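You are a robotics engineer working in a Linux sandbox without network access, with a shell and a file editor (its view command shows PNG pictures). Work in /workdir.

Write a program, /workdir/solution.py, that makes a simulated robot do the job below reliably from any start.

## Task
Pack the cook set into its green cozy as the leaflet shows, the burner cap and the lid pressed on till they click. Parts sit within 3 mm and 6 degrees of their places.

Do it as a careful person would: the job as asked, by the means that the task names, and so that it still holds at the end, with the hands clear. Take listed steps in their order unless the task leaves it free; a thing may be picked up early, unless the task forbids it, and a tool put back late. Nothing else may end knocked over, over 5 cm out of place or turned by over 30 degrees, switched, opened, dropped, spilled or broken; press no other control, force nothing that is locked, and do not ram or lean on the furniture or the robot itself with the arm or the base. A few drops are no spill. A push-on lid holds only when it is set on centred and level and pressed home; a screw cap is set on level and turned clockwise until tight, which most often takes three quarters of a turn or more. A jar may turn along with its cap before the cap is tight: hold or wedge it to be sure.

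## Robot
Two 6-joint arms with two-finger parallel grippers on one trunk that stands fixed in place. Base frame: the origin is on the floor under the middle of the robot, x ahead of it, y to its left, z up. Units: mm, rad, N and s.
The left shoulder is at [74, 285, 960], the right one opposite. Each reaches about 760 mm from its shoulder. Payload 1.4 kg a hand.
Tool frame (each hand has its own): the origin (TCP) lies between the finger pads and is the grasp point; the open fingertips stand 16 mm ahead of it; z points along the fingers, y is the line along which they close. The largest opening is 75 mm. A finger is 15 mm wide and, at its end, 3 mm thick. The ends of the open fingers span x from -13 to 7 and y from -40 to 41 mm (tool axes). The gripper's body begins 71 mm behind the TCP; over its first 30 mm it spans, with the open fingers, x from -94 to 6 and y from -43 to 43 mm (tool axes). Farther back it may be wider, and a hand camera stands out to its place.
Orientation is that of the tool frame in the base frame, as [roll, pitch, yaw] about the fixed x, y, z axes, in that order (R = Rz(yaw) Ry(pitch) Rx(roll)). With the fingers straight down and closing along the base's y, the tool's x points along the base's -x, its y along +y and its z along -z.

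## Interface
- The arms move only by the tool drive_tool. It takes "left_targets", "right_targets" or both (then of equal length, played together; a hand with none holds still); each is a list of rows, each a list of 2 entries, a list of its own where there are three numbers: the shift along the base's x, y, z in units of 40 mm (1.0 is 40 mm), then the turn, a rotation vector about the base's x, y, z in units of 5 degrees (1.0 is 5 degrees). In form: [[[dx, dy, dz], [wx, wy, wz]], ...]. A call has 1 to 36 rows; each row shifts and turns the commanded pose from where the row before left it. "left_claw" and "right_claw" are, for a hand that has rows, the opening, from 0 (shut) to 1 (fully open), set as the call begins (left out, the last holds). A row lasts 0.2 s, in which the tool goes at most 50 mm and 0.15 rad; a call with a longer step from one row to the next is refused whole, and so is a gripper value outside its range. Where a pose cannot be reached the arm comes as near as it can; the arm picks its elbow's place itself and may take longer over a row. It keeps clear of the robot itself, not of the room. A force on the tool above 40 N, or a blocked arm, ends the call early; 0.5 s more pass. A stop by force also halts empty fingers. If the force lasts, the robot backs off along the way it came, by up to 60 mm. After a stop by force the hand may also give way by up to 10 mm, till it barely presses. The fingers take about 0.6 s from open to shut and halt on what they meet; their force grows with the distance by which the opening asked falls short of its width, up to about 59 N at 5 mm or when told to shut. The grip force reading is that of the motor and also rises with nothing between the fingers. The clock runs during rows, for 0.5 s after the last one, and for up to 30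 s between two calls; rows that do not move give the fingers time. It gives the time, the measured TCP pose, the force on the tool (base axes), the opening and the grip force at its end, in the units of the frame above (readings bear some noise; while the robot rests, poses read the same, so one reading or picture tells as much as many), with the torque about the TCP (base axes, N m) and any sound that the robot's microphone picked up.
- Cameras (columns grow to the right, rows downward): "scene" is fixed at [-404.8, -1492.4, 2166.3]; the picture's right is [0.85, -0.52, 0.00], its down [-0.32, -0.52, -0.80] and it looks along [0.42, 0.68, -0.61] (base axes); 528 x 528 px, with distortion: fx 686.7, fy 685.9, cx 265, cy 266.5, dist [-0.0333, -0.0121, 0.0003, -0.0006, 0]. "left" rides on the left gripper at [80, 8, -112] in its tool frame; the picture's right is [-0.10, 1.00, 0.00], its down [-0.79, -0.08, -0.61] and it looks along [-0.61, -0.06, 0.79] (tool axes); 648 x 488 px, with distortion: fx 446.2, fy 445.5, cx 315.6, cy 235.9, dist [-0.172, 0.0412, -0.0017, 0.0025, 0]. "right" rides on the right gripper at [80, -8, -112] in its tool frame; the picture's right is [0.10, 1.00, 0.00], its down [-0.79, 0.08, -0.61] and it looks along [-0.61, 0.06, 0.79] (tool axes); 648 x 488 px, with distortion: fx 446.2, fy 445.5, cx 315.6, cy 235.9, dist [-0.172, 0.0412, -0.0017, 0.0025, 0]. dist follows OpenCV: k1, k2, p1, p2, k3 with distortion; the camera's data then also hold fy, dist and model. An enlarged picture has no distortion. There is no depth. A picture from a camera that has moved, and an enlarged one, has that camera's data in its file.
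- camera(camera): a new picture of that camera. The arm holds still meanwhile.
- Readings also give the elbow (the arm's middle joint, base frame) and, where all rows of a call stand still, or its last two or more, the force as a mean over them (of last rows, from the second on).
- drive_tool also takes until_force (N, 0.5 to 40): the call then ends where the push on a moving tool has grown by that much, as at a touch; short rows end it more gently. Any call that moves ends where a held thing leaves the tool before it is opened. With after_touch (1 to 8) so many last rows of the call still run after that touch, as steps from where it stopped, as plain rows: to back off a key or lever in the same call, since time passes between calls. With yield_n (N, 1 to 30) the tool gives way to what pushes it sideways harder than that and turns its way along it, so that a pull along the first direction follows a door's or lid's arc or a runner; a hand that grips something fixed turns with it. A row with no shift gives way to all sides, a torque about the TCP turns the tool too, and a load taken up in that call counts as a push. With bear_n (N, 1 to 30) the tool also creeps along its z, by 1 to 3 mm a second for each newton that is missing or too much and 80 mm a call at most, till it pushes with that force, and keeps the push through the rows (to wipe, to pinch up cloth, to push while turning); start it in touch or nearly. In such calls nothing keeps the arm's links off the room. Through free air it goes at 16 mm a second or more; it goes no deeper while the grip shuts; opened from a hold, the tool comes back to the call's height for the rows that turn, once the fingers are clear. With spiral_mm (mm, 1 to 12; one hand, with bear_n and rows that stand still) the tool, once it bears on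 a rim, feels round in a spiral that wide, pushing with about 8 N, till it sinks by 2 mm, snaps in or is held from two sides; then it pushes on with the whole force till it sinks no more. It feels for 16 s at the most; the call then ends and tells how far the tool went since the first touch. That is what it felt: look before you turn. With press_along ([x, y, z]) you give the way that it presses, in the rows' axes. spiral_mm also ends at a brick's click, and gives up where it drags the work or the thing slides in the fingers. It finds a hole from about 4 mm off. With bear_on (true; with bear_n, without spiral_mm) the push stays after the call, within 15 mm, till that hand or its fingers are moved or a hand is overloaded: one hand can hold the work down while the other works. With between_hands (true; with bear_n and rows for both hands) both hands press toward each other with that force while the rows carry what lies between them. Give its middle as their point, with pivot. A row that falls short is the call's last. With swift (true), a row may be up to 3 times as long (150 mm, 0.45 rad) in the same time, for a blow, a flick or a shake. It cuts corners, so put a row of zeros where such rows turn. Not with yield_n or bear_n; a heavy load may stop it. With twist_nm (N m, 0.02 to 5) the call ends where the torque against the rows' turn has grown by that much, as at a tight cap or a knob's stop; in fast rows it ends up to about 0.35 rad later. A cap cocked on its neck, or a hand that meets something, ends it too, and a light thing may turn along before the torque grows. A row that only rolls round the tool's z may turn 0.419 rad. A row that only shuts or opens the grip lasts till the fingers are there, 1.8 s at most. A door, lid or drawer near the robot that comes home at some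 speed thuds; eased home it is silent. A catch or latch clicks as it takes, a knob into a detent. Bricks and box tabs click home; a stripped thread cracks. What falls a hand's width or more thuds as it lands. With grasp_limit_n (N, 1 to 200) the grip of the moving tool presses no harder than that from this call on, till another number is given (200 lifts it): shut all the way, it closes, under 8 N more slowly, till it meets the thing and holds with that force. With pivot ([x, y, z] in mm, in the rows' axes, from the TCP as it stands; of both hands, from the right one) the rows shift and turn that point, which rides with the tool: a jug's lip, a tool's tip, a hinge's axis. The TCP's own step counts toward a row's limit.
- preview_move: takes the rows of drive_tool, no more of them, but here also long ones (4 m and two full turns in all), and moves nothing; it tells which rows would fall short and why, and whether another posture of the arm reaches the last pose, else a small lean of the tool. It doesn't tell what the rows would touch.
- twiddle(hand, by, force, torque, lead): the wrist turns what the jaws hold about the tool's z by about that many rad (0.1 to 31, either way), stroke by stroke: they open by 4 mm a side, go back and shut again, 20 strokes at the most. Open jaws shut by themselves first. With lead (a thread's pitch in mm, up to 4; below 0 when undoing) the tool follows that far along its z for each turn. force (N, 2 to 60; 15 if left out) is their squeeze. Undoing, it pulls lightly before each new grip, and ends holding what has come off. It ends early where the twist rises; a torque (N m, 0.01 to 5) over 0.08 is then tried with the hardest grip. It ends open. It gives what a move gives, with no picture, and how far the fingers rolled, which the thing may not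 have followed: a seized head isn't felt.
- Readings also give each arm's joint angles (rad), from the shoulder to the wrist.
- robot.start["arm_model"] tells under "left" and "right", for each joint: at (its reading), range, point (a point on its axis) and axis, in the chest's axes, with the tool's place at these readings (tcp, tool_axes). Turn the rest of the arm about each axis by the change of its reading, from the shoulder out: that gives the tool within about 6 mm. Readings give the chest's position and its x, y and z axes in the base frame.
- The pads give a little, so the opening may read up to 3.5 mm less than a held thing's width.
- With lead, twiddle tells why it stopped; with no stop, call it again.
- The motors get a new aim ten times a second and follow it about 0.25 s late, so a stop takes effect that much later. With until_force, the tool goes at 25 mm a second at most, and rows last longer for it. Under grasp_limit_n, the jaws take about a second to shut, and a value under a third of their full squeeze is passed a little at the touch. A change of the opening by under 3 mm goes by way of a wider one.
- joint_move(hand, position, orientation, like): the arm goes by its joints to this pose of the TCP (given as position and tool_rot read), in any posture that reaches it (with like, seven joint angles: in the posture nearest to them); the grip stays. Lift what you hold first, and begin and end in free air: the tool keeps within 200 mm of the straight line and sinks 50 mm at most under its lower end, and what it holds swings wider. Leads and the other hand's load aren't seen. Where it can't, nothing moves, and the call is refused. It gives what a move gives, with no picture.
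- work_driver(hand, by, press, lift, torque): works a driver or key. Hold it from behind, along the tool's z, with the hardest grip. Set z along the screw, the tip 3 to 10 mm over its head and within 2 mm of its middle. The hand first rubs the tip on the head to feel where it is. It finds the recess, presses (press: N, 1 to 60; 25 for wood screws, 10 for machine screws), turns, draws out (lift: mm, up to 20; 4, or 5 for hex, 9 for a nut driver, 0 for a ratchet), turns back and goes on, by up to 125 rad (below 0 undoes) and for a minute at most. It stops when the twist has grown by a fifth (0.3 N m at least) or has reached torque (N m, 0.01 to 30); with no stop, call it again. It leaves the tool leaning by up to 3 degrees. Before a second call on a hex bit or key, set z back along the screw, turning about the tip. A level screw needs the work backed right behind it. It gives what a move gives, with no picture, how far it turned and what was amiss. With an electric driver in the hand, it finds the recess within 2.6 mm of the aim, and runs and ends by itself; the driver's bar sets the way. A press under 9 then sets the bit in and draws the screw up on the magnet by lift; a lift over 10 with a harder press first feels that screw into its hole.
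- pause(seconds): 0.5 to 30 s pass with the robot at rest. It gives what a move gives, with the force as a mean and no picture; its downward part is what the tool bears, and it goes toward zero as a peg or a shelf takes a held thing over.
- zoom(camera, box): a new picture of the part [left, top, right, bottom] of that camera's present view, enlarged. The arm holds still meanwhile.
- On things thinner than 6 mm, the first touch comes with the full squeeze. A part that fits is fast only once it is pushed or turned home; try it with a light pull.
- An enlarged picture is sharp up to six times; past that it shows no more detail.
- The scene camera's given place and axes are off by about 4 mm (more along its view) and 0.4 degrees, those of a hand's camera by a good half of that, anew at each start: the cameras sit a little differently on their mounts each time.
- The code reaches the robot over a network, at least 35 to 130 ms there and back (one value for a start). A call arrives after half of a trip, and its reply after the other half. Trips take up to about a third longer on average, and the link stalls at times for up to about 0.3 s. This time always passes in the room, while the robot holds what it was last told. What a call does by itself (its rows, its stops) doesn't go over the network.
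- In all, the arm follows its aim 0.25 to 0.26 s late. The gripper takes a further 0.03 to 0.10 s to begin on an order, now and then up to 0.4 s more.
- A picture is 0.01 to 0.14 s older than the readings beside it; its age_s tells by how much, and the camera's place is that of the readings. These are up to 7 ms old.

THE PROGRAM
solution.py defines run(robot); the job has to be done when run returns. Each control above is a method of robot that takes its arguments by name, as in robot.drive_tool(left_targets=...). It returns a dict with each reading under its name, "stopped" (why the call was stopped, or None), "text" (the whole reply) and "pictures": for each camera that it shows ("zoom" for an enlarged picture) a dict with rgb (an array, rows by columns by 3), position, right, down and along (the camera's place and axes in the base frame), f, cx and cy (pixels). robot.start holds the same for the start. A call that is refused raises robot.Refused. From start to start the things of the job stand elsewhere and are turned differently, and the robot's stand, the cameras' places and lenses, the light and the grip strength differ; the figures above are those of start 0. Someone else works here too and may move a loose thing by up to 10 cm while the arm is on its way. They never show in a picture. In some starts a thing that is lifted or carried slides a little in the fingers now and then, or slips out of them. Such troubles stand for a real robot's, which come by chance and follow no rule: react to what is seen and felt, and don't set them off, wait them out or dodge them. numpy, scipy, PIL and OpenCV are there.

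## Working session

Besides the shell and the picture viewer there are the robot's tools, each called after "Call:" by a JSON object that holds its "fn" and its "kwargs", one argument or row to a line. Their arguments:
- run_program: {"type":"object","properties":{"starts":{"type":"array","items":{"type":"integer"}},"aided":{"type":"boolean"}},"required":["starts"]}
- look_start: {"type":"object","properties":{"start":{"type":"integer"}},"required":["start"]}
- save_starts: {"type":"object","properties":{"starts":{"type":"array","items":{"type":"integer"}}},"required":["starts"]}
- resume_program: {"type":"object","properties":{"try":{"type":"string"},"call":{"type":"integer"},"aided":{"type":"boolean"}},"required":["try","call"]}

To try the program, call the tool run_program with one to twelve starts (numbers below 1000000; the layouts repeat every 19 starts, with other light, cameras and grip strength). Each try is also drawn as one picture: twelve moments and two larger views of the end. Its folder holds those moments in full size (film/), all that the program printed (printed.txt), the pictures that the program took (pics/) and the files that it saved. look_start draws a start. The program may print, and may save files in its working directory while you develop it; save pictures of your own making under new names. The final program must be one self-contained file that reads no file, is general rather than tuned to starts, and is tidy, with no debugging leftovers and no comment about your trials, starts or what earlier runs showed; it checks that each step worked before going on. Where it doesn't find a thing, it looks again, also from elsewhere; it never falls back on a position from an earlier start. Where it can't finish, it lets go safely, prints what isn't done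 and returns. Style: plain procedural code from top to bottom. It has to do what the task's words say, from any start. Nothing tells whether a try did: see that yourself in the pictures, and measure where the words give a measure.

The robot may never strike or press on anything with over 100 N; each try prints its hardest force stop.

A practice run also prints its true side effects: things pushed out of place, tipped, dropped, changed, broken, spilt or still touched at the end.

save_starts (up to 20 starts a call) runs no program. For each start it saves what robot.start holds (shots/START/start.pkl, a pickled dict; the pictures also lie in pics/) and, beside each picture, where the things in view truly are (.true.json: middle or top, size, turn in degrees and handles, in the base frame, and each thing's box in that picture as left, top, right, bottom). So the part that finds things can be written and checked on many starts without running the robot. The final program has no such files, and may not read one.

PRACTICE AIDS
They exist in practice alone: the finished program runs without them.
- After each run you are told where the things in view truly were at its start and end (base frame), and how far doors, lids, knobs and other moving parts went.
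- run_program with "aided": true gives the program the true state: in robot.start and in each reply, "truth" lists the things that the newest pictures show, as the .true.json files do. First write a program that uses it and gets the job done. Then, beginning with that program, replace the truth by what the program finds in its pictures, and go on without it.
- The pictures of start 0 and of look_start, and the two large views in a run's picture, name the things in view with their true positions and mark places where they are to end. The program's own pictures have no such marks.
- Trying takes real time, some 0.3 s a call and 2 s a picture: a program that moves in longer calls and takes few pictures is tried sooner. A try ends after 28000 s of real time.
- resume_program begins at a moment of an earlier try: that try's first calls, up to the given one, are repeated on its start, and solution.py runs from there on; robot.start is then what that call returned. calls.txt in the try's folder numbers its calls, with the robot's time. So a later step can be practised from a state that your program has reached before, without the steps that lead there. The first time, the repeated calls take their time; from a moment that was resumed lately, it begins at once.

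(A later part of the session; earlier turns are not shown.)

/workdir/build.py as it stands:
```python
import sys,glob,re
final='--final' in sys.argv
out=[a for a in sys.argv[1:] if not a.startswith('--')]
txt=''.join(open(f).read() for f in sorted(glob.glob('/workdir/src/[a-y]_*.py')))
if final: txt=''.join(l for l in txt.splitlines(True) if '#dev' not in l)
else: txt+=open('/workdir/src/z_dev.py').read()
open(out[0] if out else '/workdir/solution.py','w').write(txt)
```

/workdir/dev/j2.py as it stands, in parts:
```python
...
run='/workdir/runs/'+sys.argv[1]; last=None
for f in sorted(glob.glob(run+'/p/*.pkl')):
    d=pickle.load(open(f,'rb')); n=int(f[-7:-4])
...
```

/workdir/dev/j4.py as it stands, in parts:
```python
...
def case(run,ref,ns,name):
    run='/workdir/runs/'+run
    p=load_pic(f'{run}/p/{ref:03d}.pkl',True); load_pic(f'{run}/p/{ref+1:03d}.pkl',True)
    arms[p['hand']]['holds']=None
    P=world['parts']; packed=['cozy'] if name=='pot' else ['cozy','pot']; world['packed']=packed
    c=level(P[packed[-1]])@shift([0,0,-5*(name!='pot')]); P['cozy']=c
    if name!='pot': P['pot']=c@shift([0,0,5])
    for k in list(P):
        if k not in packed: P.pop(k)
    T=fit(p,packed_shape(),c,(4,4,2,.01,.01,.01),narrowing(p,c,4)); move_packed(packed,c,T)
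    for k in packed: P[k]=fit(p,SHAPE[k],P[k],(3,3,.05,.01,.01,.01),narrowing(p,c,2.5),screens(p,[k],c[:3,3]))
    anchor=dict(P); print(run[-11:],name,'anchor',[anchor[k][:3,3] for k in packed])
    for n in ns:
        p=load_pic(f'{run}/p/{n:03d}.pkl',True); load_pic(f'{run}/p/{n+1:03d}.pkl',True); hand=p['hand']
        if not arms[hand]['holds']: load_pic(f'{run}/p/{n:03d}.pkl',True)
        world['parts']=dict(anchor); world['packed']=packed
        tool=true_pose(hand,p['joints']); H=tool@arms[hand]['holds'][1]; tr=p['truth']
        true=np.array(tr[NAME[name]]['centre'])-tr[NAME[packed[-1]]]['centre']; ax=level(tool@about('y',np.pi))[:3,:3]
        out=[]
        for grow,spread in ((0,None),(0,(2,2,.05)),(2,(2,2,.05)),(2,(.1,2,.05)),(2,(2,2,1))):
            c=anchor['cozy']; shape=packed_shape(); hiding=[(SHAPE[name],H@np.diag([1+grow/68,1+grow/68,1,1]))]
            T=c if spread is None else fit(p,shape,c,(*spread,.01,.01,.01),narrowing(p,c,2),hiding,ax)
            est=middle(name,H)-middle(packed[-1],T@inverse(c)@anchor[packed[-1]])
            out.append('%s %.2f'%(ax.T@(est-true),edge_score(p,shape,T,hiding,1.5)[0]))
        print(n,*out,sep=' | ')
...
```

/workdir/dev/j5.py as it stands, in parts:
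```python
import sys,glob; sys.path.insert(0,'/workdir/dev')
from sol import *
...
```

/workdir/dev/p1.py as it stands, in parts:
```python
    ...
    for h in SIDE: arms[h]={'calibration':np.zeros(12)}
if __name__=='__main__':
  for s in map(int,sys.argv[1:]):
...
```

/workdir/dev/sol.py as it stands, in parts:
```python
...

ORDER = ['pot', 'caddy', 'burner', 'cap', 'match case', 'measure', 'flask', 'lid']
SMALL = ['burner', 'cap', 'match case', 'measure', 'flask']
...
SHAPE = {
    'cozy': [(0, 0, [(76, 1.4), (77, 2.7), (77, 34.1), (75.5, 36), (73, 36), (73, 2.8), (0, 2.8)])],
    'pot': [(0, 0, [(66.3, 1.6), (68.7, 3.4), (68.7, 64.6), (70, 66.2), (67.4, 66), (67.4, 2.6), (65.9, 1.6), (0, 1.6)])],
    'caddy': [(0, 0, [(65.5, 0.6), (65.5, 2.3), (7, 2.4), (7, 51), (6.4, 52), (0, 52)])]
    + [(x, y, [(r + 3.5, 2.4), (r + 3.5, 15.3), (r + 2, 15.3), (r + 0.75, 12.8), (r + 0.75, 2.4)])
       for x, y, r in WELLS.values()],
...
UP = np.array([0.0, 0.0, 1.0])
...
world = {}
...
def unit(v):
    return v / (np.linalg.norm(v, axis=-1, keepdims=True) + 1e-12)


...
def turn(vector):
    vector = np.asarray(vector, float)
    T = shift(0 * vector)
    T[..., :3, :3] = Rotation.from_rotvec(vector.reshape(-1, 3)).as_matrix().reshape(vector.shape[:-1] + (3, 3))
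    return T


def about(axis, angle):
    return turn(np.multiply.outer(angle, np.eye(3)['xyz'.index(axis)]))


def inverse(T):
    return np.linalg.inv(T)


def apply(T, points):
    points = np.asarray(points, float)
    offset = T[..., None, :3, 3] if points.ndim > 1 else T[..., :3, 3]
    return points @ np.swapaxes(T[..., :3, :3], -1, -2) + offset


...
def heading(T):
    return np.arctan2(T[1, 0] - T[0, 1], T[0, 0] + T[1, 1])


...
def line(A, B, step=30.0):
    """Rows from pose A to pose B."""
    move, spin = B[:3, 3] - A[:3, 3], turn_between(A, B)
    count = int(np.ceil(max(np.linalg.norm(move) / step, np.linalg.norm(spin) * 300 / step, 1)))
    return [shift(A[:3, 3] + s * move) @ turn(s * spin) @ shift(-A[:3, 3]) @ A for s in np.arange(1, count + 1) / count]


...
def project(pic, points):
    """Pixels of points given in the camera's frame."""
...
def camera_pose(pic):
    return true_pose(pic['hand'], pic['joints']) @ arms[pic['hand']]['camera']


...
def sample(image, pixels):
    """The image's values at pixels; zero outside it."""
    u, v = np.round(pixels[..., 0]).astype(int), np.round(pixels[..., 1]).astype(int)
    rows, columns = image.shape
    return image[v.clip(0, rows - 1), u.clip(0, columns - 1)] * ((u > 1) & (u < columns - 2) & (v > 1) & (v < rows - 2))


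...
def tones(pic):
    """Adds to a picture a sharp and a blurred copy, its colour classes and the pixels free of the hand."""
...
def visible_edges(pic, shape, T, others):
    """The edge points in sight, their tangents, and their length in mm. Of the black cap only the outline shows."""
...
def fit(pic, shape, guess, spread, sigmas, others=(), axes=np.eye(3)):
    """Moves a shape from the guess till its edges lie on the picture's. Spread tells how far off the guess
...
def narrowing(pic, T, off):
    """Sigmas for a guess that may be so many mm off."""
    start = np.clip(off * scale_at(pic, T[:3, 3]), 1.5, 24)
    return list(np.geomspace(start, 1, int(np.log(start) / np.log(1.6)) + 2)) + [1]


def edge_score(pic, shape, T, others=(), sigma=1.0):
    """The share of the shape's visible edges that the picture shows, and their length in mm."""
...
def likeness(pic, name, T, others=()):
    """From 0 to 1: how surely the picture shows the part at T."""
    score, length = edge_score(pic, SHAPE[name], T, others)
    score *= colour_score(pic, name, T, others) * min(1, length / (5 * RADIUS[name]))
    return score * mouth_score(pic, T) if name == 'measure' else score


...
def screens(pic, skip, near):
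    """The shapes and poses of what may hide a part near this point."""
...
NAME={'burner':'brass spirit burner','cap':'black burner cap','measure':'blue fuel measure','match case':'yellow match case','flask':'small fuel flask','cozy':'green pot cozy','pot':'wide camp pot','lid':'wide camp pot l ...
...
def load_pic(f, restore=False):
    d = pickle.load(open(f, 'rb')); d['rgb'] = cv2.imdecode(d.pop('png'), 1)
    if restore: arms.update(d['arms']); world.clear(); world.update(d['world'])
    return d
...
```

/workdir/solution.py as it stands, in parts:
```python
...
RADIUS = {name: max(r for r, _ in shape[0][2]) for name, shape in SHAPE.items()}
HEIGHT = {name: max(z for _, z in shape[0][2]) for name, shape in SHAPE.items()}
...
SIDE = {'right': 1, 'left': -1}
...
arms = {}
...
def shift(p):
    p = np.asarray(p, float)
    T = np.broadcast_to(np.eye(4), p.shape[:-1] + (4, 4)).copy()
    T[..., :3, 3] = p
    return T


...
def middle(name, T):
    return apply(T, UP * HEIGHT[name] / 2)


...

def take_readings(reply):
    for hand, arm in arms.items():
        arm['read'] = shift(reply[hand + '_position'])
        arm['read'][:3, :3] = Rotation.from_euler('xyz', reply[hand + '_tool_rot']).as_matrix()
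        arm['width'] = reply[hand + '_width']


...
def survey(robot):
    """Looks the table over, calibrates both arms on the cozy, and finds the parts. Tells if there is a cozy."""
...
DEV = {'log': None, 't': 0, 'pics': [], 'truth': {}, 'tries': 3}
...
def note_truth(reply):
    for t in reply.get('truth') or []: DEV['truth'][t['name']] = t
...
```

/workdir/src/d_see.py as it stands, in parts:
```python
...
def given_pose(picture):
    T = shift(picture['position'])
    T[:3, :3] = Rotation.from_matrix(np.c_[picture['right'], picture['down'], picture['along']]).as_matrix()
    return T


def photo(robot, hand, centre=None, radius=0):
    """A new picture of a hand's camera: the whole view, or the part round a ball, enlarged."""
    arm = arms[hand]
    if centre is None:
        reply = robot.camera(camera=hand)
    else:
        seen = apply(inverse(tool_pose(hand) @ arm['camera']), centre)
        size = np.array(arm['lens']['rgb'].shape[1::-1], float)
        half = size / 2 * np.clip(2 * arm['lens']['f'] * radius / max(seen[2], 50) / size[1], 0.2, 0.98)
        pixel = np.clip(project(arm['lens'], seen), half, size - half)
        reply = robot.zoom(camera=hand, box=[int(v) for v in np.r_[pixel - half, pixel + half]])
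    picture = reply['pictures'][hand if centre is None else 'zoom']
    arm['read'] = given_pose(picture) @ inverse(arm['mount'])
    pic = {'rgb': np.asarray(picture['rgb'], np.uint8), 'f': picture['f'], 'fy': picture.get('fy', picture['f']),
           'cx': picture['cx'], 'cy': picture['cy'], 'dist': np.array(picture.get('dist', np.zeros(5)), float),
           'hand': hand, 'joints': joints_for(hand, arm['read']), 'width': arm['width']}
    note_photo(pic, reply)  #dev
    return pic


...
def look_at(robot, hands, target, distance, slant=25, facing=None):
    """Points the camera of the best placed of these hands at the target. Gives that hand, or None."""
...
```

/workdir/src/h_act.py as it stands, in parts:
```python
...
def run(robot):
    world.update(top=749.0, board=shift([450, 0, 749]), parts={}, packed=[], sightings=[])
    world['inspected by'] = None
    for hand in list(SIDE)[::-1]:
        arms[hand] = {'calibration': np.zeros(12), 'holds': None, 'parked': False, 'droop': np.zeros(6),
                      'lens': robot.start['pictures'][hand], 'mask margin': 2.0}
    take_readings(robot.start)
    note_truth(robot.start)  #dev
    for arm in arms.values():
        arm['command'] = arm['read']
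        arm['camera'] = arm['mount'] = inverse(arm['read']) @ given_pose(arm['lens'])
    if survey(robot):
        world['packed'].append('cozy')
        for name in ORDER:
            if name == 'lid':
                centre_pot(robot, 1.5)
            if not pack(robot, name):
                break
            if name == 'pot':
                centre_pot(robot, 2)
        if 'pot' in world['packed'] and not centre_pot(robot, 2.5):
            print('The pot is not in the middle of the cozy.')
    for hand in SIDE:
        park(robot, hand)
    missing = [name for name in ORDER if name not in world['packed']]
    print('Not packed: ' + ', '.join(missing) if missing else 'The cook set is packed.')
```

```bash
cd /workdir && cat > dev/rz.py <<'EOF'
import sys,glob; sys.path.insert(0,'/workdir/dev')
from sol import *
np.set_printoptions(precision=1,suppress=True,linewidth=220)
def rzmap(items,rs,zs,cx=0,cy=0):
    acc=np.zeros((len(zs),len(rs))); cnt=acc.copy(); R,Z=np.meshgrid(rs,zs)
    for p,T in items:
        tones(p); g=np.log(cv2.GaussianBlur(p['rgb'].astype(np.float32)+20,(0,0),0.6)); gx,gy=cv2.Sobel(g,-1,1,0),cv2.Sobel(g,-1,0,1)
        S=inverse(camera_pose(p))@T
        for a in np.arange(0,6.28,.06):
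            P=np.stack([cx+R*np.cos(a),cy+R*np.sin(a),Z],-1).reshape(-1,3); u=project(p,apply(S,P)); u2=project(p,apply(S,P+.1*np.array([-np.sin(a),np.cos(a),0])))
            t=unit(u2-u); f=sample(p['free'],u).reshape(R.shape); m=u.astype(np.float32).reshape(*R.shape,2); t=t.reshape(*R.shape,2)
            v=cv2.remap(gx,m[...,0],m[...,1],1)*-t[...,1:]+cv2.remap(gy,m[...,0],m[...,1],1)*t[...,:1]
            acc+=np.minimum(np.linalg.norm(v,axis=2),.8)*f; cnt+=f
    return acc/np.maximum(cnt,1)
def tile(items,prof,r0,r1,z0,z1,label,**k):
    rs=np.arange(r0,r1,.1); zs=np.arange(z1,z0,-.1); m=rzmap(items,rs,zs,**k); m=(m-m.min())/(m.max()-m.min())
    im=cv2.applyColorMap((m*255).astype(np.uint8),cv2.COLORMAP_INFERNO); im=cv2.resize(im,None,fx=3,fy=3)
    xy=lambda r,z:(int((r-r0)*30+1),int((z1-z)*30+1))
    for r in range(int(np.ceil(r0)),int(r1)+1): cv2.putText(im,str(r),(xy(r,0)[0]-8,im.shape[0]-4),0,.35,(255,255,255)); cv2.line(im,(xy(r,0)[0],im.shape[0]-22),(xy(r,0)[0],im.shape[0]-15),(255,255,255))
    for z in range(int(np.ceil(z0)),int(z1)+1): cv2.putText(im,str(z),(2,xy(0,z)[1]+4),0,.35,(255,255,255))
    for a,b in zip(prof,prof[1:]): cv2.line(im,xy(*a),xy(*b),(255,255,0),1)
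    cv2.putText(im,label,(30,16),0,.5,(0,255,0)); return im
def collect(name):
    out=[]
    for run in sorted(glob.glob('/workdir/runs/01[57]_*')):
        for l in open(run+'/log.txt'):
            w=l.replace('match case','match_case').split()
            if w[1]=='confirm' and w[2].replace('_',' ')==name and float(w[5])>.55:
                n=int(w[4]); p=load_pic(f'{run}/p/{n:03d}.pkl',True); q=load_pic(f'{run}/p/{n+1:03d}.pkl',True)
                if name not in world['parts']: continue
                T=fit(p,SHAPE[name],world['parts'][name],(5,5,5,2,2,3),(2,1,1,1)); C=camera_pose(p)
                out.append((p,T,C,dict(arms)))
    return out
if __name__=='__main__':
    import sol
    ims=[]
    for name,boxes in (('pot',[(62,74,58,70),(62,74,-4,8)]),('cozy',[(68,80,28,40),(68,80,-3,9)]),('lid',[(63,75,-2,10),(4,16,17,29)]),('caddy',[(59,71,-3,9),(1,13,44,56)])):
        I=collect(name); print(name,len(I))
        for p,T,C,a in I: p['C']=C
        sol.camera_pose=camera_pose=lambda p,f=sol.camera_pose: p['C'] if 'C' in p else f(p)
        for b in boxes: ims.append(tile([(p,T) for p,T,_,_ in I],SHAPE[name][0][2],*b,name))
    cv2.imwrite('m.png',np.vstack([np.hstack([i[:357,:357] for i in ims[0::2]]),np.hstack([i[:357,:357] for i in ims[1::2]])]))
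EOF
OMP_NUM_THREADS=1 python3 dev/rz.py
```

```text
pot 9
cozy 4
lid 5
caddy 16
```

View /workdir/m.png

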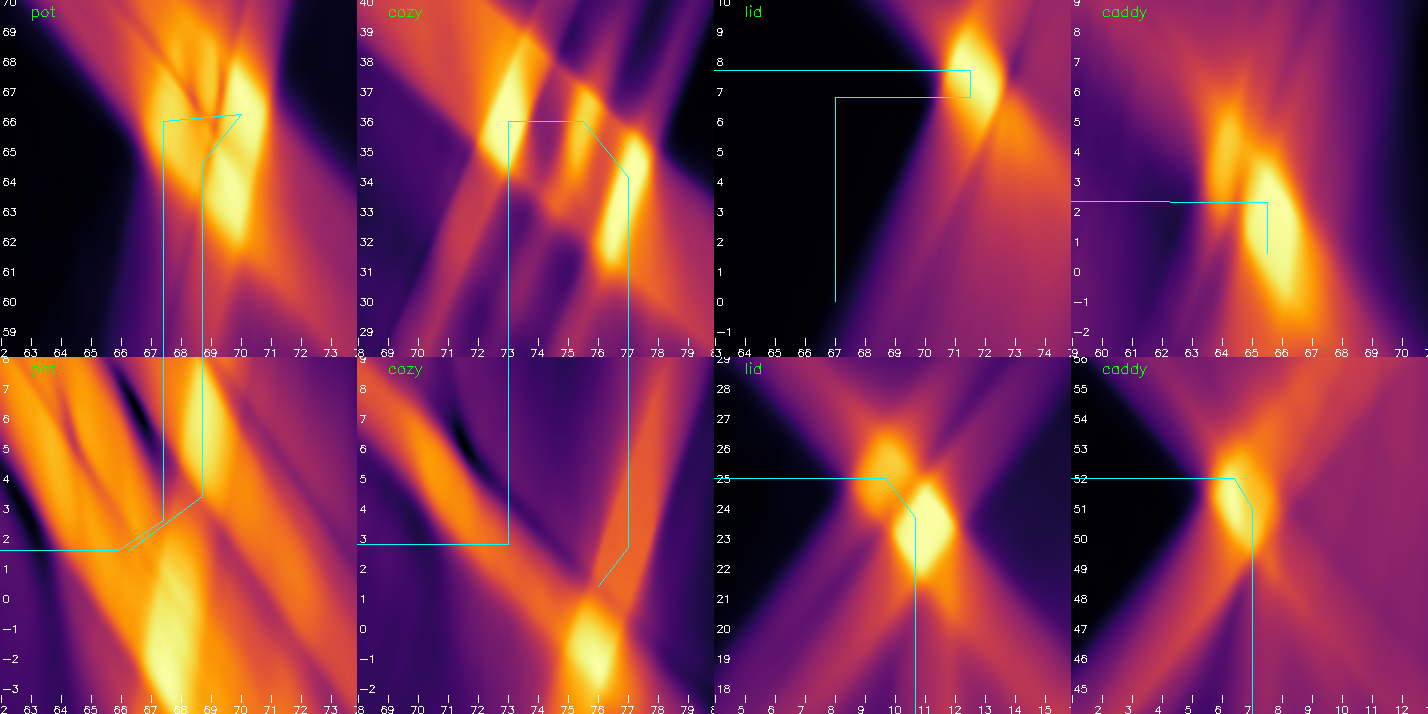

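```bash
cd /workdir && python3 - <<'EOF'
p='src/d_see.py'; s=open(p).read()
s=s.replace("""    arm['read'] = given_pose(picture) @ inverse(arm['mount'])
""","""    take_readings(reply)
    arm['mounts'].append((inverse(arm['read']) @ given_pose(picture))[:3, 3])
    arm['mount'][:3, 3] = np.mean(arm['mounts'], 0)
    arm['read'] = given_pose(picture) @ inverse(arm['mount'])
""")
s=s.replace('''    """A new picture of a hand's camera: the whole view, or the part round a ball, enlarged."""''','''    """A new picture of a hand's camera: the whole view, or the part round a ball, enlarged.
    The camera's place that comes with it tells the tool's pose more steadily than the readings do."""''')
open(p,'w').write(s)
p='src/h_act.py'; s=open(p).read()
s=s.replace("""        arm['camera'] = arm['mount'] = inverse(arm['read']) @ given_pose(arm['lens'])
""","""        arm['camera'] = inverse(arm['read']) @ given_pose(arm['lens'])
        arm['mount'], arm['mounts'] = arm['camera'].copy(), [arm['camera'][:3, 3]]
""")
open(p,'w').write(s)
EOF
cat > exp.py <<'EOF'

def run(robot):
    world.update(top=749.0, board=shift([450, 0, 749]), parts={}, packed=[], sightings=[])
    for hand in list(SIDE)[::-1]:
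        arms[hand] = {'calibration': np.zeros(12), 'holds': None, 'parked': False, 'droop': np.zeros(6), 'lens': robot.start['pictures'][hand], 'mask margin': 2.0}
    take_readings(robot.start); note_truth(robot.start)
    for arm in arms.values():
        arm['command'] = arm['read']
        arm['camera'] = inverse(arm['read']) @ given_pose(arm['lens'])
        arm['mount'], arm['mounts'] = arm['camera'].copy(), [arm['camera'][:3, 3]]
    survey(robot); P = world['parts']; k = 0
    for hand, a, b in (('left', 'pot', 'cozy'), ('left', 'lid', 'cozy'), ('right', 'caddy', 'cozy'), ('right', 'burner', 'measure')):
        for dist, slant in ((420, 10), (380, 32), (400, 55)):
            if not look_at(robot, [hand], (P[a] + P[b])[:3, 3] / 2, dist, slant): continue
            k += 1; DEV['tag'] = 'view %d' % k; pic = photo(robot, hand); tones(pic)
            for n, T in P.items():
                u = project(pic, apply(inverse(camera_pose(pic)), middle(n, T)[None]))
                if sample(pic['free'], u)[0] and 25 < u[0, 0] < 620 and u[0, 1] > 25:
                    DEV['tag'] = 'view %d %s' % (k, n); photo(robot, hand, middle(n, T), max(RADIUS[n], HEIGHT[n] / 2) * 1.15 + 12)
EOF
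python3 build.py && cat exp.py >> solution.py
```

```text
(no output)
```

Call:
{"fn": "run_program", "kwargs": {
  "starts": [15,12,6],
  "aided": true
}}

```text
start 15: the program crashed; ended at 7 s after 4 calls; force stops 0; side effects: none; picture: runs/018_start15/film.png
truly, at the start (base frame, mm): wide camp pot middle [374.0, 228.0, 782.0], turned -159.0 degrees; orange caddy middle [370.0, -188.0, 775.0], turned -98.0 degrees; brass spirit burner middle [593.0, -347.0, 768.0], turned -6.0 degrees; small fuel flask middle [612.0, -176.0, 774.0], turned 4.0 degrees; blue fuel measure middle [425.0, -337.0, 770.0], turned -149.0 degrees; yellow match case middle [444.0, -383.0, 774.0], turned -173.0 degrees; black burner cap middle [514.0, -242.0, 756.0], turned 180.0 degrees; wide camp pot lid middle [574.0, 300.0, 761.0], turned -73.0 degrees; cook set board middle [479.0, -20.0, 744.0], turned -90.0 degrees; green pot cozy middle [504.0, -20.0, 767.0], turned -90.0 degrees
truly, at the end (base frame, mm): wide camp pot middle [374.0, 228.0, 782.0], turned -159.0 degrees; orange caddy middle [370.0, -188.0, 775.0], turned -98.0 degrees; brass spirit burner middle [593.0, -347.0, 768.0], turned -6.0 degrees; small fuel flask middle [612.0, -176.0, 774.0], turned 4.0 degrees; blue fuel measure middle [425.0, -337.0, 770.0], turned -149.0 degrees; yellow match case middle [444.0, -383.0, 774.0], turned -173.0 degrees; black burner cap middle [514.0, -242.0, 756.0], turned 180.0 degrees; wide camp pot lid middle [574.0, 300.0, 761.0], turned -73.0 degrees; cook set board middle [479.0, -20.0, 744.0], turned -90.0 degrees; green pot cozy middle [504.0, -20.0, 767.0], turned -90.0 degrees
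Traceback (most recent call last):
  File "solution.py", line 1647, in run
    survey(robot); P = world['parts']; k = 0
    ~~~~~~^^^^^^^
  File "solution.py", line 1300, in survey
    mine = overview(robot, hand, SURVEY, 400)
  File "solution.py", line 1161, in overview
    return [photo(robot, hand) for x, y in spots
            ~~~~~^^^^^^^^^^^^^
  File "solution.py", line 625, in photo
    take_readings(reply)
    ~~~~~~~~~~~~~^^^^^^^
  File "solution.py", line 420, in take_readings
    arm['read'] = shift(reply[hand + '_position'])
                        ~~~~~^^^^^^^^^^^^^^^^^^^^
KeyError: 'left_position'

start 12: the program crashed; ended at 7 s after 4 calls; force stops 0; side effects: none; picture: runs/018_start12/film.png
truly, at the start (base frame, mm): wide camp pot middle [330.0, 255.0, 782.0], turned 84.0 degrees; orange caddy middle [380.0, -136.0, 775.0], turned 97.0 degrees; brass spirit burner middle [519.0, -50.0, 768.0], turned -90.0 degrees; small fuel flask middle [415.0, -276.0, 774.0], turned 107.0 degrees; blue fuel measure middle [330.0, -279.0, 770.0], turned 102.0 degrees; yellow match case middle [534.0, -111.0, 774.0], turned 125.0 degrees; black burner cap middle [520.0, -279.0, 756.0], turned 35.0 degrees; wide camp pot lid middle [535.0, 423.0, 761.0], turned 79.0 degrees; green pot cozy middle [454.0, 80.0, 767.0], turned -90.0 degrees; cook set board middle [429.0, 80.0, 744.0], turned -90.0 degrees; cook set leaflet middle [721.0, 56.0, 873.0], turned -93.0 degrees
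truly, at the end (base frame, mm): wide camp pot middle [330.0, 255.0, 782.0], turned 84.0 degrees; orange caddy middle [380.0, -136.0, 775.0], turned 97.0 degrees; brass spirit burner middle [519.0, -50.0, 768.0], turned -90.0 degrees; small fuel flask middle [415.0, -276.0, 774.0], turned 107.0 degrees; blue fuel measure middle [330.0, -279.0, 770.0], turned 102.0 degrees; yellow match case middle [534.0, -111.0, 774.0], turned 125.0 degrees; black burner cap middle [520.0, -279.0, 756.0], turned 35.0 degrees; wide camp pot lid middle [535.0, 423.0, 761.0], turned 79.0 degrees; cook set board middle [429.0, 80.0, 744.0], turned -90.0 degrees; green pot cozy middle [454.0, 80.0, 767.0], turned -90.0 degrees; teal pack towel middle [465.0, -662.0, 761.0]
Traceback (most recent call last):
  File "solution.py", line 1647, in run
    survey(robot); P = world['parts']; k = 0
    ~~~~~~^^^^^^^
  File "solution.py", line 1300, in survey
    mine = overview(robot, hand, SURVEY, 400)
  File "solution.py", line 1161, in overview
    return [photo(robot, hand) for x, y in spots
            ~~~~~^^^^^^^^^^^^^
  File "solution.py", line 625, in photo
    take_readings(reply)
    ~~~~~~~~~~~~~^^^^^^^
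  File "solution.py", line 420, in take_readings
    arm['read'] = shift(reply[hand + '_position'])
                        ~~~~~^^^^^^^^^^^^^^^^^^^^
KeyError: 'left_position'

start 6: the program crashed; ended at 7 s after 4 calls; force stops 0; side effects: none; picture: runs/018_start6/film.png
truly, at the start (base frame, mm): wide camp pot middle [374.0, 205.0, 782.0], turned -90.0 degrees; orange caddy middle [383.0, -173.0, 775.0], turned -26.0 degrees; brass spirit burner middle [551.0, -223.0, 768.0], turned 168.0 degrees; small fuel flask middle [258.0, -171.0, 765.0], turned 44.0 degrees; blue fuel measure middle [363.0, -310.0, 770.0], turned -148.0 degrees; yellow match case middle [465.0, -313.0, 774.0], turned 41.0 degrees; black burner cap middle [569.0, -394.0, 747.0], turned 72.0 degrees; wide camp pot lid middle [494.0, 387.0, 761.0], turned 11.0 degrees; cook set board middle [429.0, 30.0, 744.0], turned -90.0 degrees; green pot cozy middle [454.0, 30.0, 767.0], turned -90.0 degrees; teal pack towel middle [465.0, -712.0, 761.0]
truly, at the end (base frame, mm): wide camp pot middle [374.0, 205.0, 782.0], turned -90.0 degrees; orange caddy middle [383.0, -173.0, 775.0], turned -26.0 degrees; brass spirit burner middle [551.0, -223.0, 768.0], turned 168.0 degrees; small fuel flask middle [258.0, -171.0, 765.0], turned 44.0 degrees; blue fuel measure middle [363.0, -310.0, 770.0], turned -148.0 degrees; yellow match case middle [465.0, -313.0, 774.0], turned 41.0 degrees; black burner cap middle [569.0, -394.0, 747.0], turned 72.0 degrees; wide camp pot lid middle [494.0, 387.0, 761.0], turned 11.0 degrees; cook set board middle [429.0, 30.0, 744.0], turned -90.0 degrees; green pot cozy middle [454.0, 30.0, 767.0], turned -90.0 degrees; teal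 pack towel middle [465.0, -712.0, 761.0]
Traceback (most recent call last):
  File "solution.py", line 1647, in run
    survey(robot); P = world['parts']; k = 0
    ~~~~~~^^^^^^^
  File "solution.py", line 1300, in survey
    mine = overview(robot, hand, SURVEY, 400)
  File "solution.py", line 1161, in overview
    return [photo(robot, hand) for x, y in spots
            ~~~~~^^^^^^^^^^^^^
  File "solution.py", line 625, in photo
    take_readings(reply)
    ~~~~~~~~~~~~~^^^^^^^
  File "solution.py", line 420, in take_readings
    arm['read'] = shift(reply[hand + '_position'])
                        ~~~~~^^^^^^^^^^^^^^^^^^^^
KeyError: 'left_position'
```

```bash
cd /workdir && sed -i '/^    take_readings(reply)$/d' src/d_see.py && python3 build.py && cat exp.py >> solution.py
```

```text
(no output)
```

Call:
{"fn": "run_program", "kwargs": {
  "starts": [15,12],
  "aided": true
}}

```text
start 15: the program ran to its end; ended at 253 s after 160 calls; force stops 0; side effects: none; picture: runs/019_start15/film.png
truly, at the start (base frame, mm): wide camp pot middle [374.0, 228.0, 782.0], turned -159.0 degrees; orange caddy middle [370.0, -188.0, 775.0], turned -98.0 degrees; brass spirit burner middle [593.0, -347.0, 768.0], turned -6.0 degrees; small fuel flask middle [612.0, -176.0, 774.0], turned 4.0 degrees; blue fuel measure middle [425.0, -337.0, 770.0], turned -149.0 degrees; yellow match case middle [444.0, -383.0, 774.0], turned -173.0 degrees; black burner cap middle [514.0, -242.0, 756.0], turned 180.0 degrees; wide camp pot lid middle [574.0, 300.0, 761.0], turned -73.0 degrees; cook set board middle [479.0, -20.0, 744.0], turned -90.0 degrees; green pot cozy middle [504.0, -20.0, 767.0], turned -90.0 degrees
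truly, at the end (base frame, mm): wide camp pot middle [374.0, 228.0, 782.0], turned -159.0 degrees; orange caddy middle [370.0, -188.0, 775.0], turned -98.0 degrees; brass spirit burner middle [593.0, -347.0, 768.0], turned -6.0 degrees; small fuel flask middle [612.0, -176.0, 774.0], turned 4.0 degrees; blue fuel measure middle [425.0, -337.0, 770.0], turned -149.0 degrees; yellow match case middle [444.0, -383.0, 774.0], turned -173.0 degrees; black burner cap middle [514.0, -242.0, 756.0], turned 180.0 degrees; wide camp pot lid middle [574.0, 300.0, 761.0], turned -73.0 degrees; cook set board middle [479.0, -20.0, 744.0], turned -90.0 degrees; green pot cozy middle [504.0, -20.0, 767.0], turned -90.0 degrees

start 12: the program ran to its end; ended at 257 s after 155 calls; force stops 0; side effects: none; picture: runs/019_start12/film.png
truly, at the start (base frame, mm): wide camp pot middle [330.0, 255.0, 782.0], turned 84.0 degrees; orange caddy middle [380.0, -136.0, 775.0], turned 97.0 degrees; brass spirit burner middle [519.0, -50.0, 768.0], turned -90.0 degrees; small fuel flask middle [415.0, -276.0, 774.0], turned 107.0 degrees; blue fuel measure middle [330.0, -279.0, 770.0], turned 102.0 degrees; yellow match case middle [534.0, -111.0, 774.0], turned 125.0 degrees; black burner cap middle [520.0, -279.0, 756.0], turned 35.0 degrees; wide camp pot lid middle [535.0, 423.0, 761.0], turned 79.0 degrees; green pot cozy middle [454.0, 80.0, 767.0], turned -90.0 degrees; cook set board middle [429.0, 80.0, 744.0], turned -90.0 degrees; cook set leaflet middle [721.0, 56.0, 873.0], turned -93.0 degrees
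truly, at the end (base frame, mm): wide camp pot middle [330.0, 255.0, 782.0], turned 84.0 degrees; orange caddy middle [380.0, -136.0, 775.0], turned 97.0 degrees; brass spirit burner middle [519.0, -50.0, 768.0], turned -90.0 degrees; small fuel flask middle [415.0, -276.0, 774.0], turned 107.0 degrees; blue fuel measure middle [330.0, -279.0, 770.0], turned 102.0 degrees; yellow match case middle [534.0, -111.0, 774.0], turned 125.0 degrees; black burner cap middle [520.0, -279.0, 756.0], turned 35.0 degrees; wide camp pot lid middle [535.0, 423.0, 761.0], turned 79.0 degrees; green pot cozy middle [454.0, 80.0, 767.0], turned -90.0 degrees; cook set board middle [429.0, 80.0, 744.0], turned -90.0 degrees
```

```bash
cd /workdir && python3 build.py dev/sol.py && cat > dev/b1.py <<'EOF'
import sys,glob; sys.path.insert(0,'/workdir/dev')
from sol import *
np.set_printoptions(precision=2,suppress=True,linewidth=220)
def observe():
    O=[]
    for run in sorted(glob.glob('/workdir/runs/019_*')):
        truth={}
        for f in sorted(glob.glob(run+'/p/*.pkl')):
            p=load_pic(f,True); truth.update(p['truth']); tag=(p['tag'] or '').split(' ',2)
            if len(tag)<3: continue
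            n=tag[2]; G=world['parts'][n]; hiding=screens(p,[n],G[:3,3])
            T=fit(p,SHAPE[n],G,(8,8,5,1,1,5),narrowing(p,G,4),hiding); T=fit(p,SHAPE[n],T,(10,10,10,3,3,5),(2,1.5,1,1,1),hiding)
            s,L=edge_score(p,SHAPE[n],T,hiding); full=visible_edges(dict(p,free=np.ones_like(p['free'])),SHAPE[n],T,())[2]
            if likeness(p,n,T,hiding)>.55 and L>.7*full and truth[NAME[n]]['tilt']==0:
                O.append(dict(run=run[-2:],view=run[-2:]+tag[1],n=n,S=inverse(camera_pose(p))@T,C=camera_pose(p),foot=np.array([*truth[NAME[n]]['centre'][:2],749.]),f=f,s=s))
    return O
def solve(O,show=False):
    views=sorted({o['view'] for o in O}); names=list(SHAPE); objs=sorted({(o['run'],o['n']) for o in O})
    V={v:next(o['C'] for o in O if o['view']==v) for v in views}; N=len(names)
    def res(x,rows=None):
        out=[x[:N]/3,x[N:2*N]/2,x[2*N:2*N+2*len(objs)]/.3]; xv=x[2*N+2*len(objs):].reshape(-1,6)
        for o in O:
            i=names.index(o['n']); j=objs.index((o['run'],o['n'])); v=xv[views.index(o['view'])]
            C=V[o['view']]@shift(v[:3])@turn(np.radians(v[3:])); k=1+x[i]/100; h=HEIGHT[o['n']]/2
            m=apply(o['S'],UP*h)*k; true=o['foot']+[*x[2*N+2*j:2*N+2*j+2],h+x[N+i]]
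            e=apply(C,m)-true; ray=unit(true-C[:3,3]); al=e@ray; t=np.degrees((C@o['S'])[:2,2]); big=RADIUS[o['n']]>50
            out+=[(e-al*ray)/.15,[al/(.6 if big else 1.5)],t/(.15 if big else .5)]
            if rows is not None: rows.append((o['n'],o['view'],e-al*ray,al,t,np.degrees(np.arccos(-ray[2])),o['s']))
        return np.concatenate(out)
    r=least_squares(res,np.zeros(2*N+2*len(objs)+6*len(views)),loss='soft_l1',f_scale=2); sd=np.sqrt(np.diag(np.linalg.inv(r.jac.T@r.jac)))
    for i,n in enumerate(names): print('%-10s n %d scale %% %.2f +- %.2f  middle dz %.2f +- %.2f'%(n,sum(o['n']==n for o in O),r.x[i],sd[i],r.x[N+i],sd[N+i]))
    rows=[]; res(r.x,rows)
    if show:
        for w in sorted(rows,key=lambda w:(w[0],w[5])):
            if w[0] in show: print(w[0],w[1],w[2],'along %.1f'%w[3],w[4],'slant %.0f s %.2f'%w[5:])
    return r.x
if __name__=='__main__':
    O=observe(); pickle.dump(O,open('/tmp/O.pkl','wb')); solve(O,['pot','cozy','caddy','lid'])
EOF
OMP_NUM_THREADS=1 python3 dev/b1.py; grep calib runs/019*/log.txt
```

```text
cozy       n 12 scale % -0.17 +- 0.08  middle dz 0.19 +- 0.73
pot        n 7 scale % 1.64 +- 0.11  middle dz -1.33 +- 0.77
caddy      n 12 scale % -0.18 +- 0.07  middle dz 0.93 +- 0.73
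burner     n 8 scale % -0.50 +- 0.13  middle dz -0.06 +- 0.74
cap        n 7 scale % -0.75 +- 0.15  middle dz -0.05 +- 0.74
match case n 6 scale % -1.06 +- 0.17  middle dz 0.05 +- 0.74
measure    n 7 scale % -0.49 +- 0.14  middle dz 0.14 +- 0.74
flask      n 5 scale % -0.20 +- 0.17  middle dz 0.09 +- 0.75
lid        n 1 scale % 0.00 +- 3.00  middle dz 0.00 +- 2.00
caddy 1210 [ 0.03 -0.   -0.  ] along 0.3 [ 0.03 -0.06] slant 8 s 0.85
caddy 157 [ 0.11  0.01 -0.02] along -0.4 [ 0.09 -0.17] slant 18 s 0.87
caddy 158 [-0.02  0.04 -0.  ] along -0.0 [-0.13  0.03] slant 23 s 0.85
caddy 128 [0.02 0.01 0.01] along -0.1 [-0.04 -0.02] slant 27 s 0.84
caddy 1211 [-0.03  0.01 -0.01] along -0.0 [-0.05 -0.1 ] slant 34 s 0.84
caddy 159 [0.01 0.02 0.02] along -0.1 [-0.09 -0.09] slant 48 s 0.77
caddy 129 [-0.01  0.04  0.  ] along -0.3 [-0.07 -0.1 ] slant 51 s 0.78
caddy 1512 [-0.   -0.03 -0.02] along -0.0 [-0.01 -0.17] slant 52 s 0.79
caddy 122 [ 0.01 -0.02  0.03] along 0.7 [0.06 0.08] slant 56 s 0.72
caddy 152 [ 0.   -0.01  0.01] along -0.0 [-0.03  0.06] slant 57 s 0.70
caddy 1212 [-0.03 -0.03 -0.06] along -0.1 [-0.05 -0.22] slant 57 s 0.74
caddy 153 [-0.11 -0.07  0.04] along -0.0 [0.09 0.32] slant 68 s 0.74
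cozy 157 [-0.06 -0.06 -0.02] along -0.9 [-0.08  1.01] slant 14 s 0.80
cozy 151 [-0.  0. -0.] along -0.0 [-0.  0.] slant 18 s 0.78
cozy 121 [ 0.07 -0.1   0.04] along 0.2 [0.47 0.24] slant 20 s 0.85
cozy 125 [-0.  0. -0.] along -0.0 [0. 0.] slant 42 s 0.85
cozy 155 [ 0.01 -0.01  0.01] along -0.1 [-0.04  0.03] slant 45 s 0.86
cozy 158 [ 0.02 -0.13 -0.08] along 0.5 [-0.07  0.02] slant 48 s 0.87
cozy 126 [ 0.01 -0.02  0.03] along -0.0 [-0.04  0.09] slant 59 s 0.77
cozy 156 [ 0.02 -0.02  0.06] along -0.3 [-0.14  0.2 ] slant 61 s 0.79
cozy 129 [-0.03  0.04  0.02] along 0.2 [ 0.03 -0.25] slant 63 s 0.79
cozy 159 [-0.05  0.11  0.06] along 0.1 [-0.09 -0.2 ] slant 64 s 0.79
cozy 123 [-0.03  0.04 -0.1 ] along -0.6 [-0.06  0.17] slant 64 s 0.66
cozy 153 [ 0.05  0.08 -0.04] along 0.8 [-0.07  0.22] slant 65 s 0.76
lid 154 [-0. -0. -0.] along -0.0 [-0.  0.] slant 20 s 0.88
pot 121 [-0.07  0.1   0.02] along 1.0 [-0.22 -2.48] slant 10 s 0.64
pot 122 [-0.02  0.07 -0.01] along 0.1 [-0.03 -0.36] slant 28 s 0.68
pot 153 [ 0.02 -0.01  0.03] along -0.5 [-0.17 -0.15] slant 48 s 0.65
pot 123 [ 0.05 -0.06  0.09] along 0.0 [-0.15  0.14] slant 49 s 0.67
pot 158 [-0.08  0.06  0.07] along 8.6 [ 0.15 -0.24] slant 59 s 0.69
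pot 129 [ 0.07 -0.06 -0.07] along -1.7 [0.15 0.08] slant 68 s 0.76
pot 159 [ 0.07 -0.07 -0.1 ] along -0.7 [ 0.23 -0.33] slant 70 s 0.77
runs/019_start12/log.txt:   76 calib 12 top 754.34 rms 1.20 [0.1 -1.9 0.6 1.3 1.5 1.1 -0.0 0.2 0.0 0.3 0.2 0.0] [0.4 -1.3 0.3 0.6 -0.3 1.4 -0.0 0.2 0.0 0.4 -0.1 -0.0]
runs/019_start15/log.txt:   78 calib 12 top 753.08 rms 0.65 [0.1 -2.0 1.0 0.9 -0.6 -0.7 0.0 0.2 0.1 0.3 0.3 0.0] [-0.5 -1.9 0.4 2.0 -1.1 -0.4 0.0 0.3 0.1 0.6 -0.1 -0.0]/workdir/dev/b1.py:30: RuntimeWarning: invalid value encountered in sqrt
  r=least_squares(res,np.zeros(2*N+2*len(objs)+6*len(views)),loss='soft_l1',f_scale=2); sd=np.sqrt(np.diag(np.linalg.inv(r.jac.T@r.jac)))
```

```bash
cd /workdir && cat > dev/b2.py <<'EOF'
from b1 import *
import rz,sol
O=pickle.load(open('/tmp/O.pkl','rb')); x=solve(O); names=list(SHAPE); N=len(names)
views=sorted({o['view'] for o in O}); objs=sorted({(o['run'],o['n']) for o in O}); xv=x[2*N+2*len(objs):].reshape(-1,6)
cp=sol.camera_pose; sol.camera_pose=rz.camera_pose=lambda p: p['C'] if 'C' in p else cp(p)
def items(name):
    out=[]
    for o in O:
        if o['n']==name and not(name=='pot' and o['view']=='158'):
            p=load_pic(o['f'],True); v=xv[views.index(o['view'])]; p['C']=next(q['C'] for q in O if q['view']==o['view'])@shift(v[:3])@turn(np.radians(v[3:]))
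            j=objs.index((o['run'],name)); tones(p); out.append((p,shift(o['foot']+[*x[2*N+2*j:2*N+2*j+2],0])@about('z',heading(p['C']@o['S']))))
    return out
if __name__=='__main__':
    ims=[]
    for name,boxes in (('pot',[(63,75,58,70),(63,75,-4,8)]),('cozy',[(68,80,28,40),(68,80,-3,9)]),('caddy',[(59,71,-3,9),(1,13,44,56)])):
        I=items(name)
        for b in boxes: ims.append(rz.tile(I,SHAPE[name][0][2],*b,name))
    for b in [(17,29,8,20),(17,29,-2,10)]: ims.append(rz.tile(I,SHAPE['caddy'][1][2],*b,'well',cx=-36))
    cv2.imwrite('m.png',np.vstack([np.hstack([i[:357,:357] for i in ims[0::2]]),np.hstack([i[:357,:357] for i in ims[1::2]])]))
EOF
OMP_NUM_THREADS=1 python3 dev/b2.py 2>&1 | tail -1
```

```text
lid        n 1 scale % 0.00 +- 3.00  middle dz 0.00 +- 2.00
```

View /workdir/m.png

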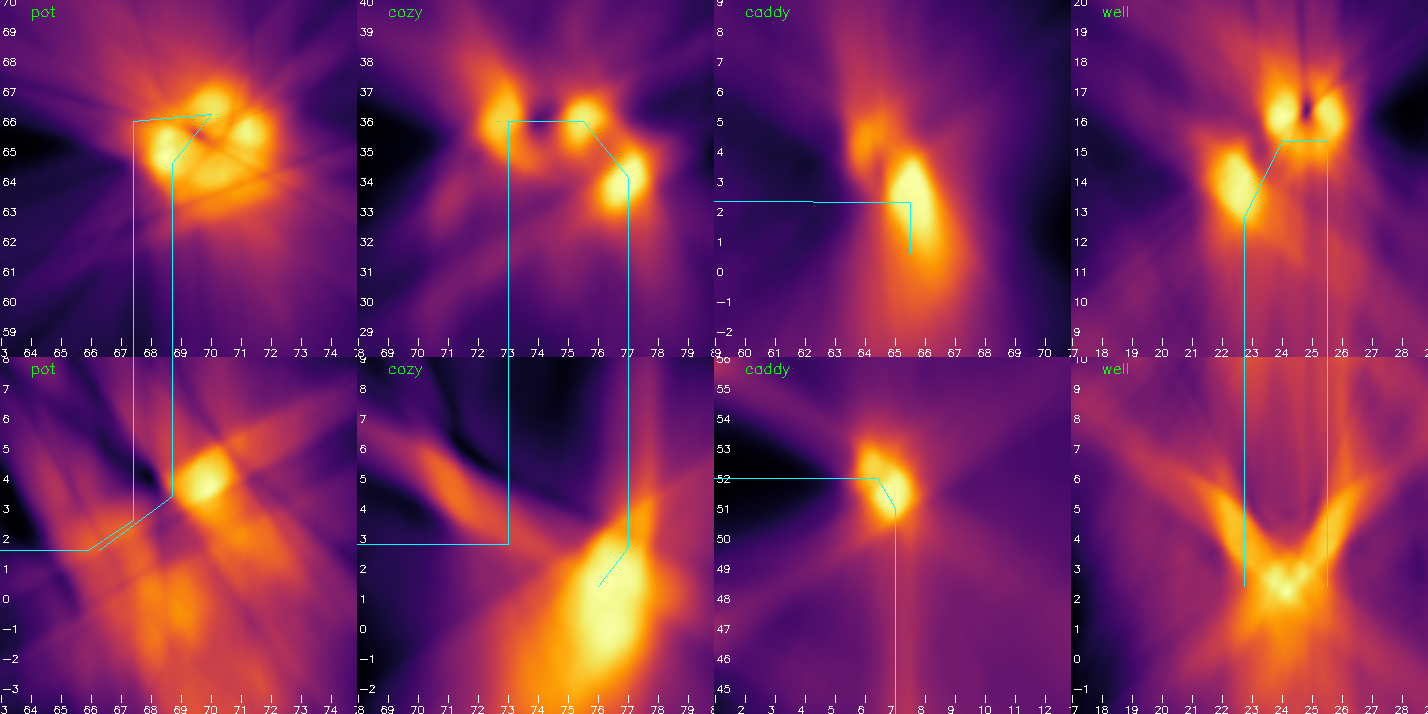

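```bash
cd /workdir && cat > dev/b3.py <<'EOF'
from b2 import *
ims=[]
for name,boxes in (('burner',[(12,24,28,40),(14,26,-3,9)]),('cap',[(14,26,6,18),(14,26,-4,8)]),('match case',[(3,15,40,52.5),(3,15,-3,9)]),('measure',[(5,17,34,46),(5,17,-3,9)]),('flask',[(6,18,41,53),(7,19,30,42)])):
    I=items(name)
    for b in boxes: ims.append(rz.tile(I,SHAPE[name][0][2],*b,name))
cv2.imwrite('m.png',np.vstack([np.hstack([i[:357,:357] for i in ims[0::2]]),np.hstack([i[:357,:357] for i in ims[1::2]])]))
EOF
OMP_NUM_THREADS=1 python3 dev/b3.py 2>&1 | tail -1
```

```text
lid        n 1 scale % 0.00 +- 3.00  middle dz 0.00 +- 2.00
```

View /workdir/m.png

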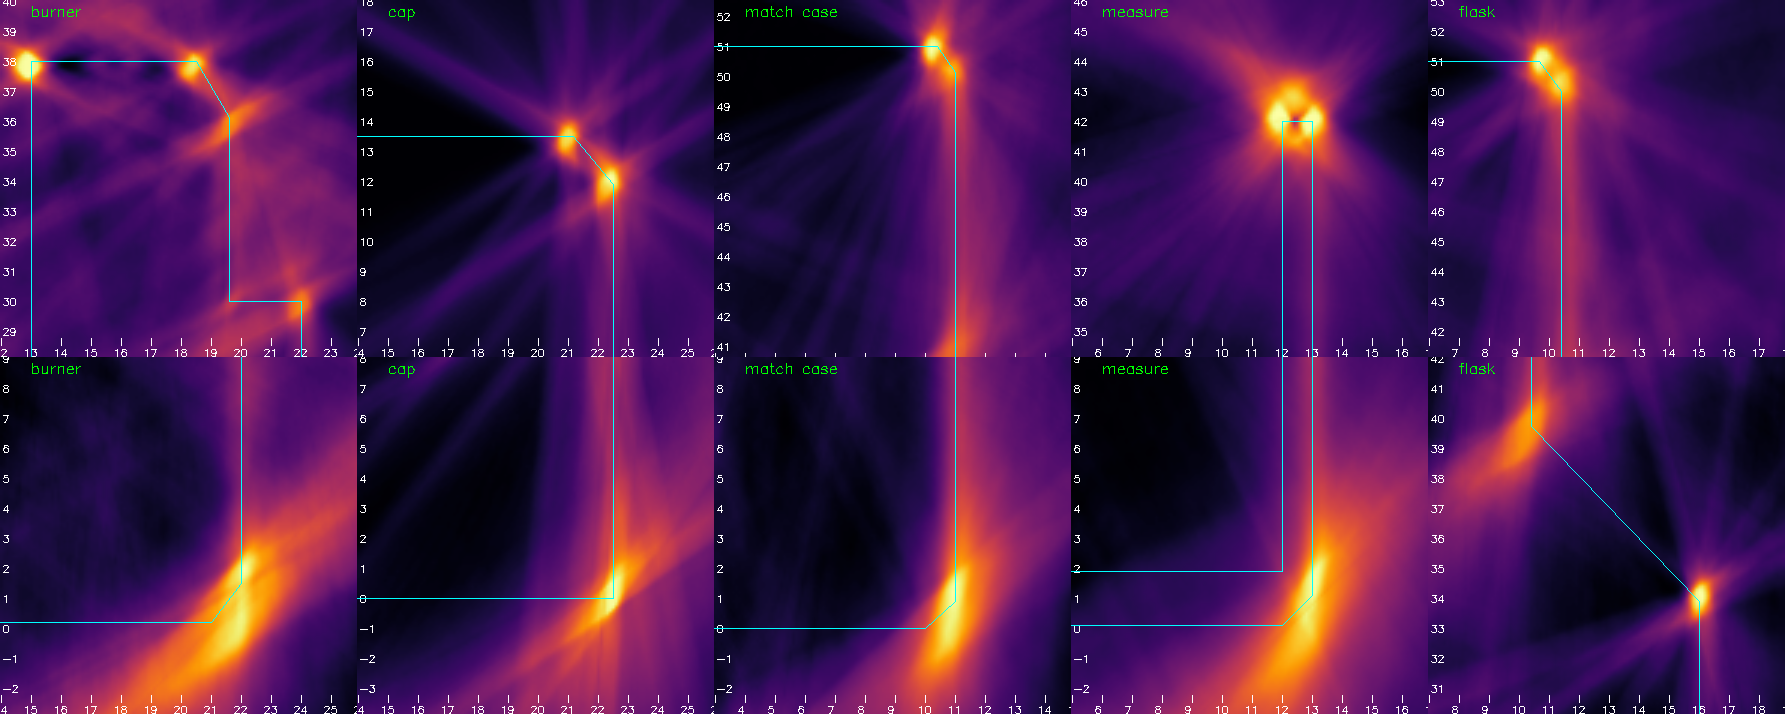

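```bash
cd /workdir && cat > dev/b4.py <<'EOF'
from b2 import *
I=items('pot'); ims=[]
for p,T in I[:6]:
    C=inverse(T)@p['C']; b=np.arctan2(C[1,3],C[0,3]); sl=np.degrees(np.arccos(unit(C[:3,3])[2]))
    rs=np.arange(60,74,.1); zs=np.arange(9,-4,-.1); R,Z=np.meshgrid(rs,zs); out=[]
    for da in (np.pi,np.pi/2,0):
        acc=0
        for a in b+da+np.linspace(-.12,.12,9):
            u=project(p,apply(inverse(p['C'])@T,np.stack([R*np.cos(a),R*np.sin(a),Z],-1).reshape(-1,3))).astype(np.float32).reshape(*R.shape,2)
            acc=acc+cv2.remap(p['rgb'],u[...,0],u[...,1],1).astype(float)/9
        im=cv2.resize(acc.astype(np.uint8)[...,::-1],None,fx=2,fy=2)
        for r in range(60,74,2):
            for z in range(-4,9,2): cv2.circle(im,(int((r-60)*20),int((9-z)*20)),3 if (r,z)==(70,0) else 1,(0,0,255),-1)
        cv2.putText(im,'%.0f'%sl,(4,16),0,.5,(255,0,255)); out.append(im)
    ims.append(np.vstack(out))
cv2.imwrite('m.png',np.hstack(ims))
EOF
OMP_NUM_THREADS=1 python3 dev/b4.py 2>&1 | tail -1
```

```text
lid        n 1 scale % 0.00 +- 3.00  middle dz 0.00 +- 2.00
```

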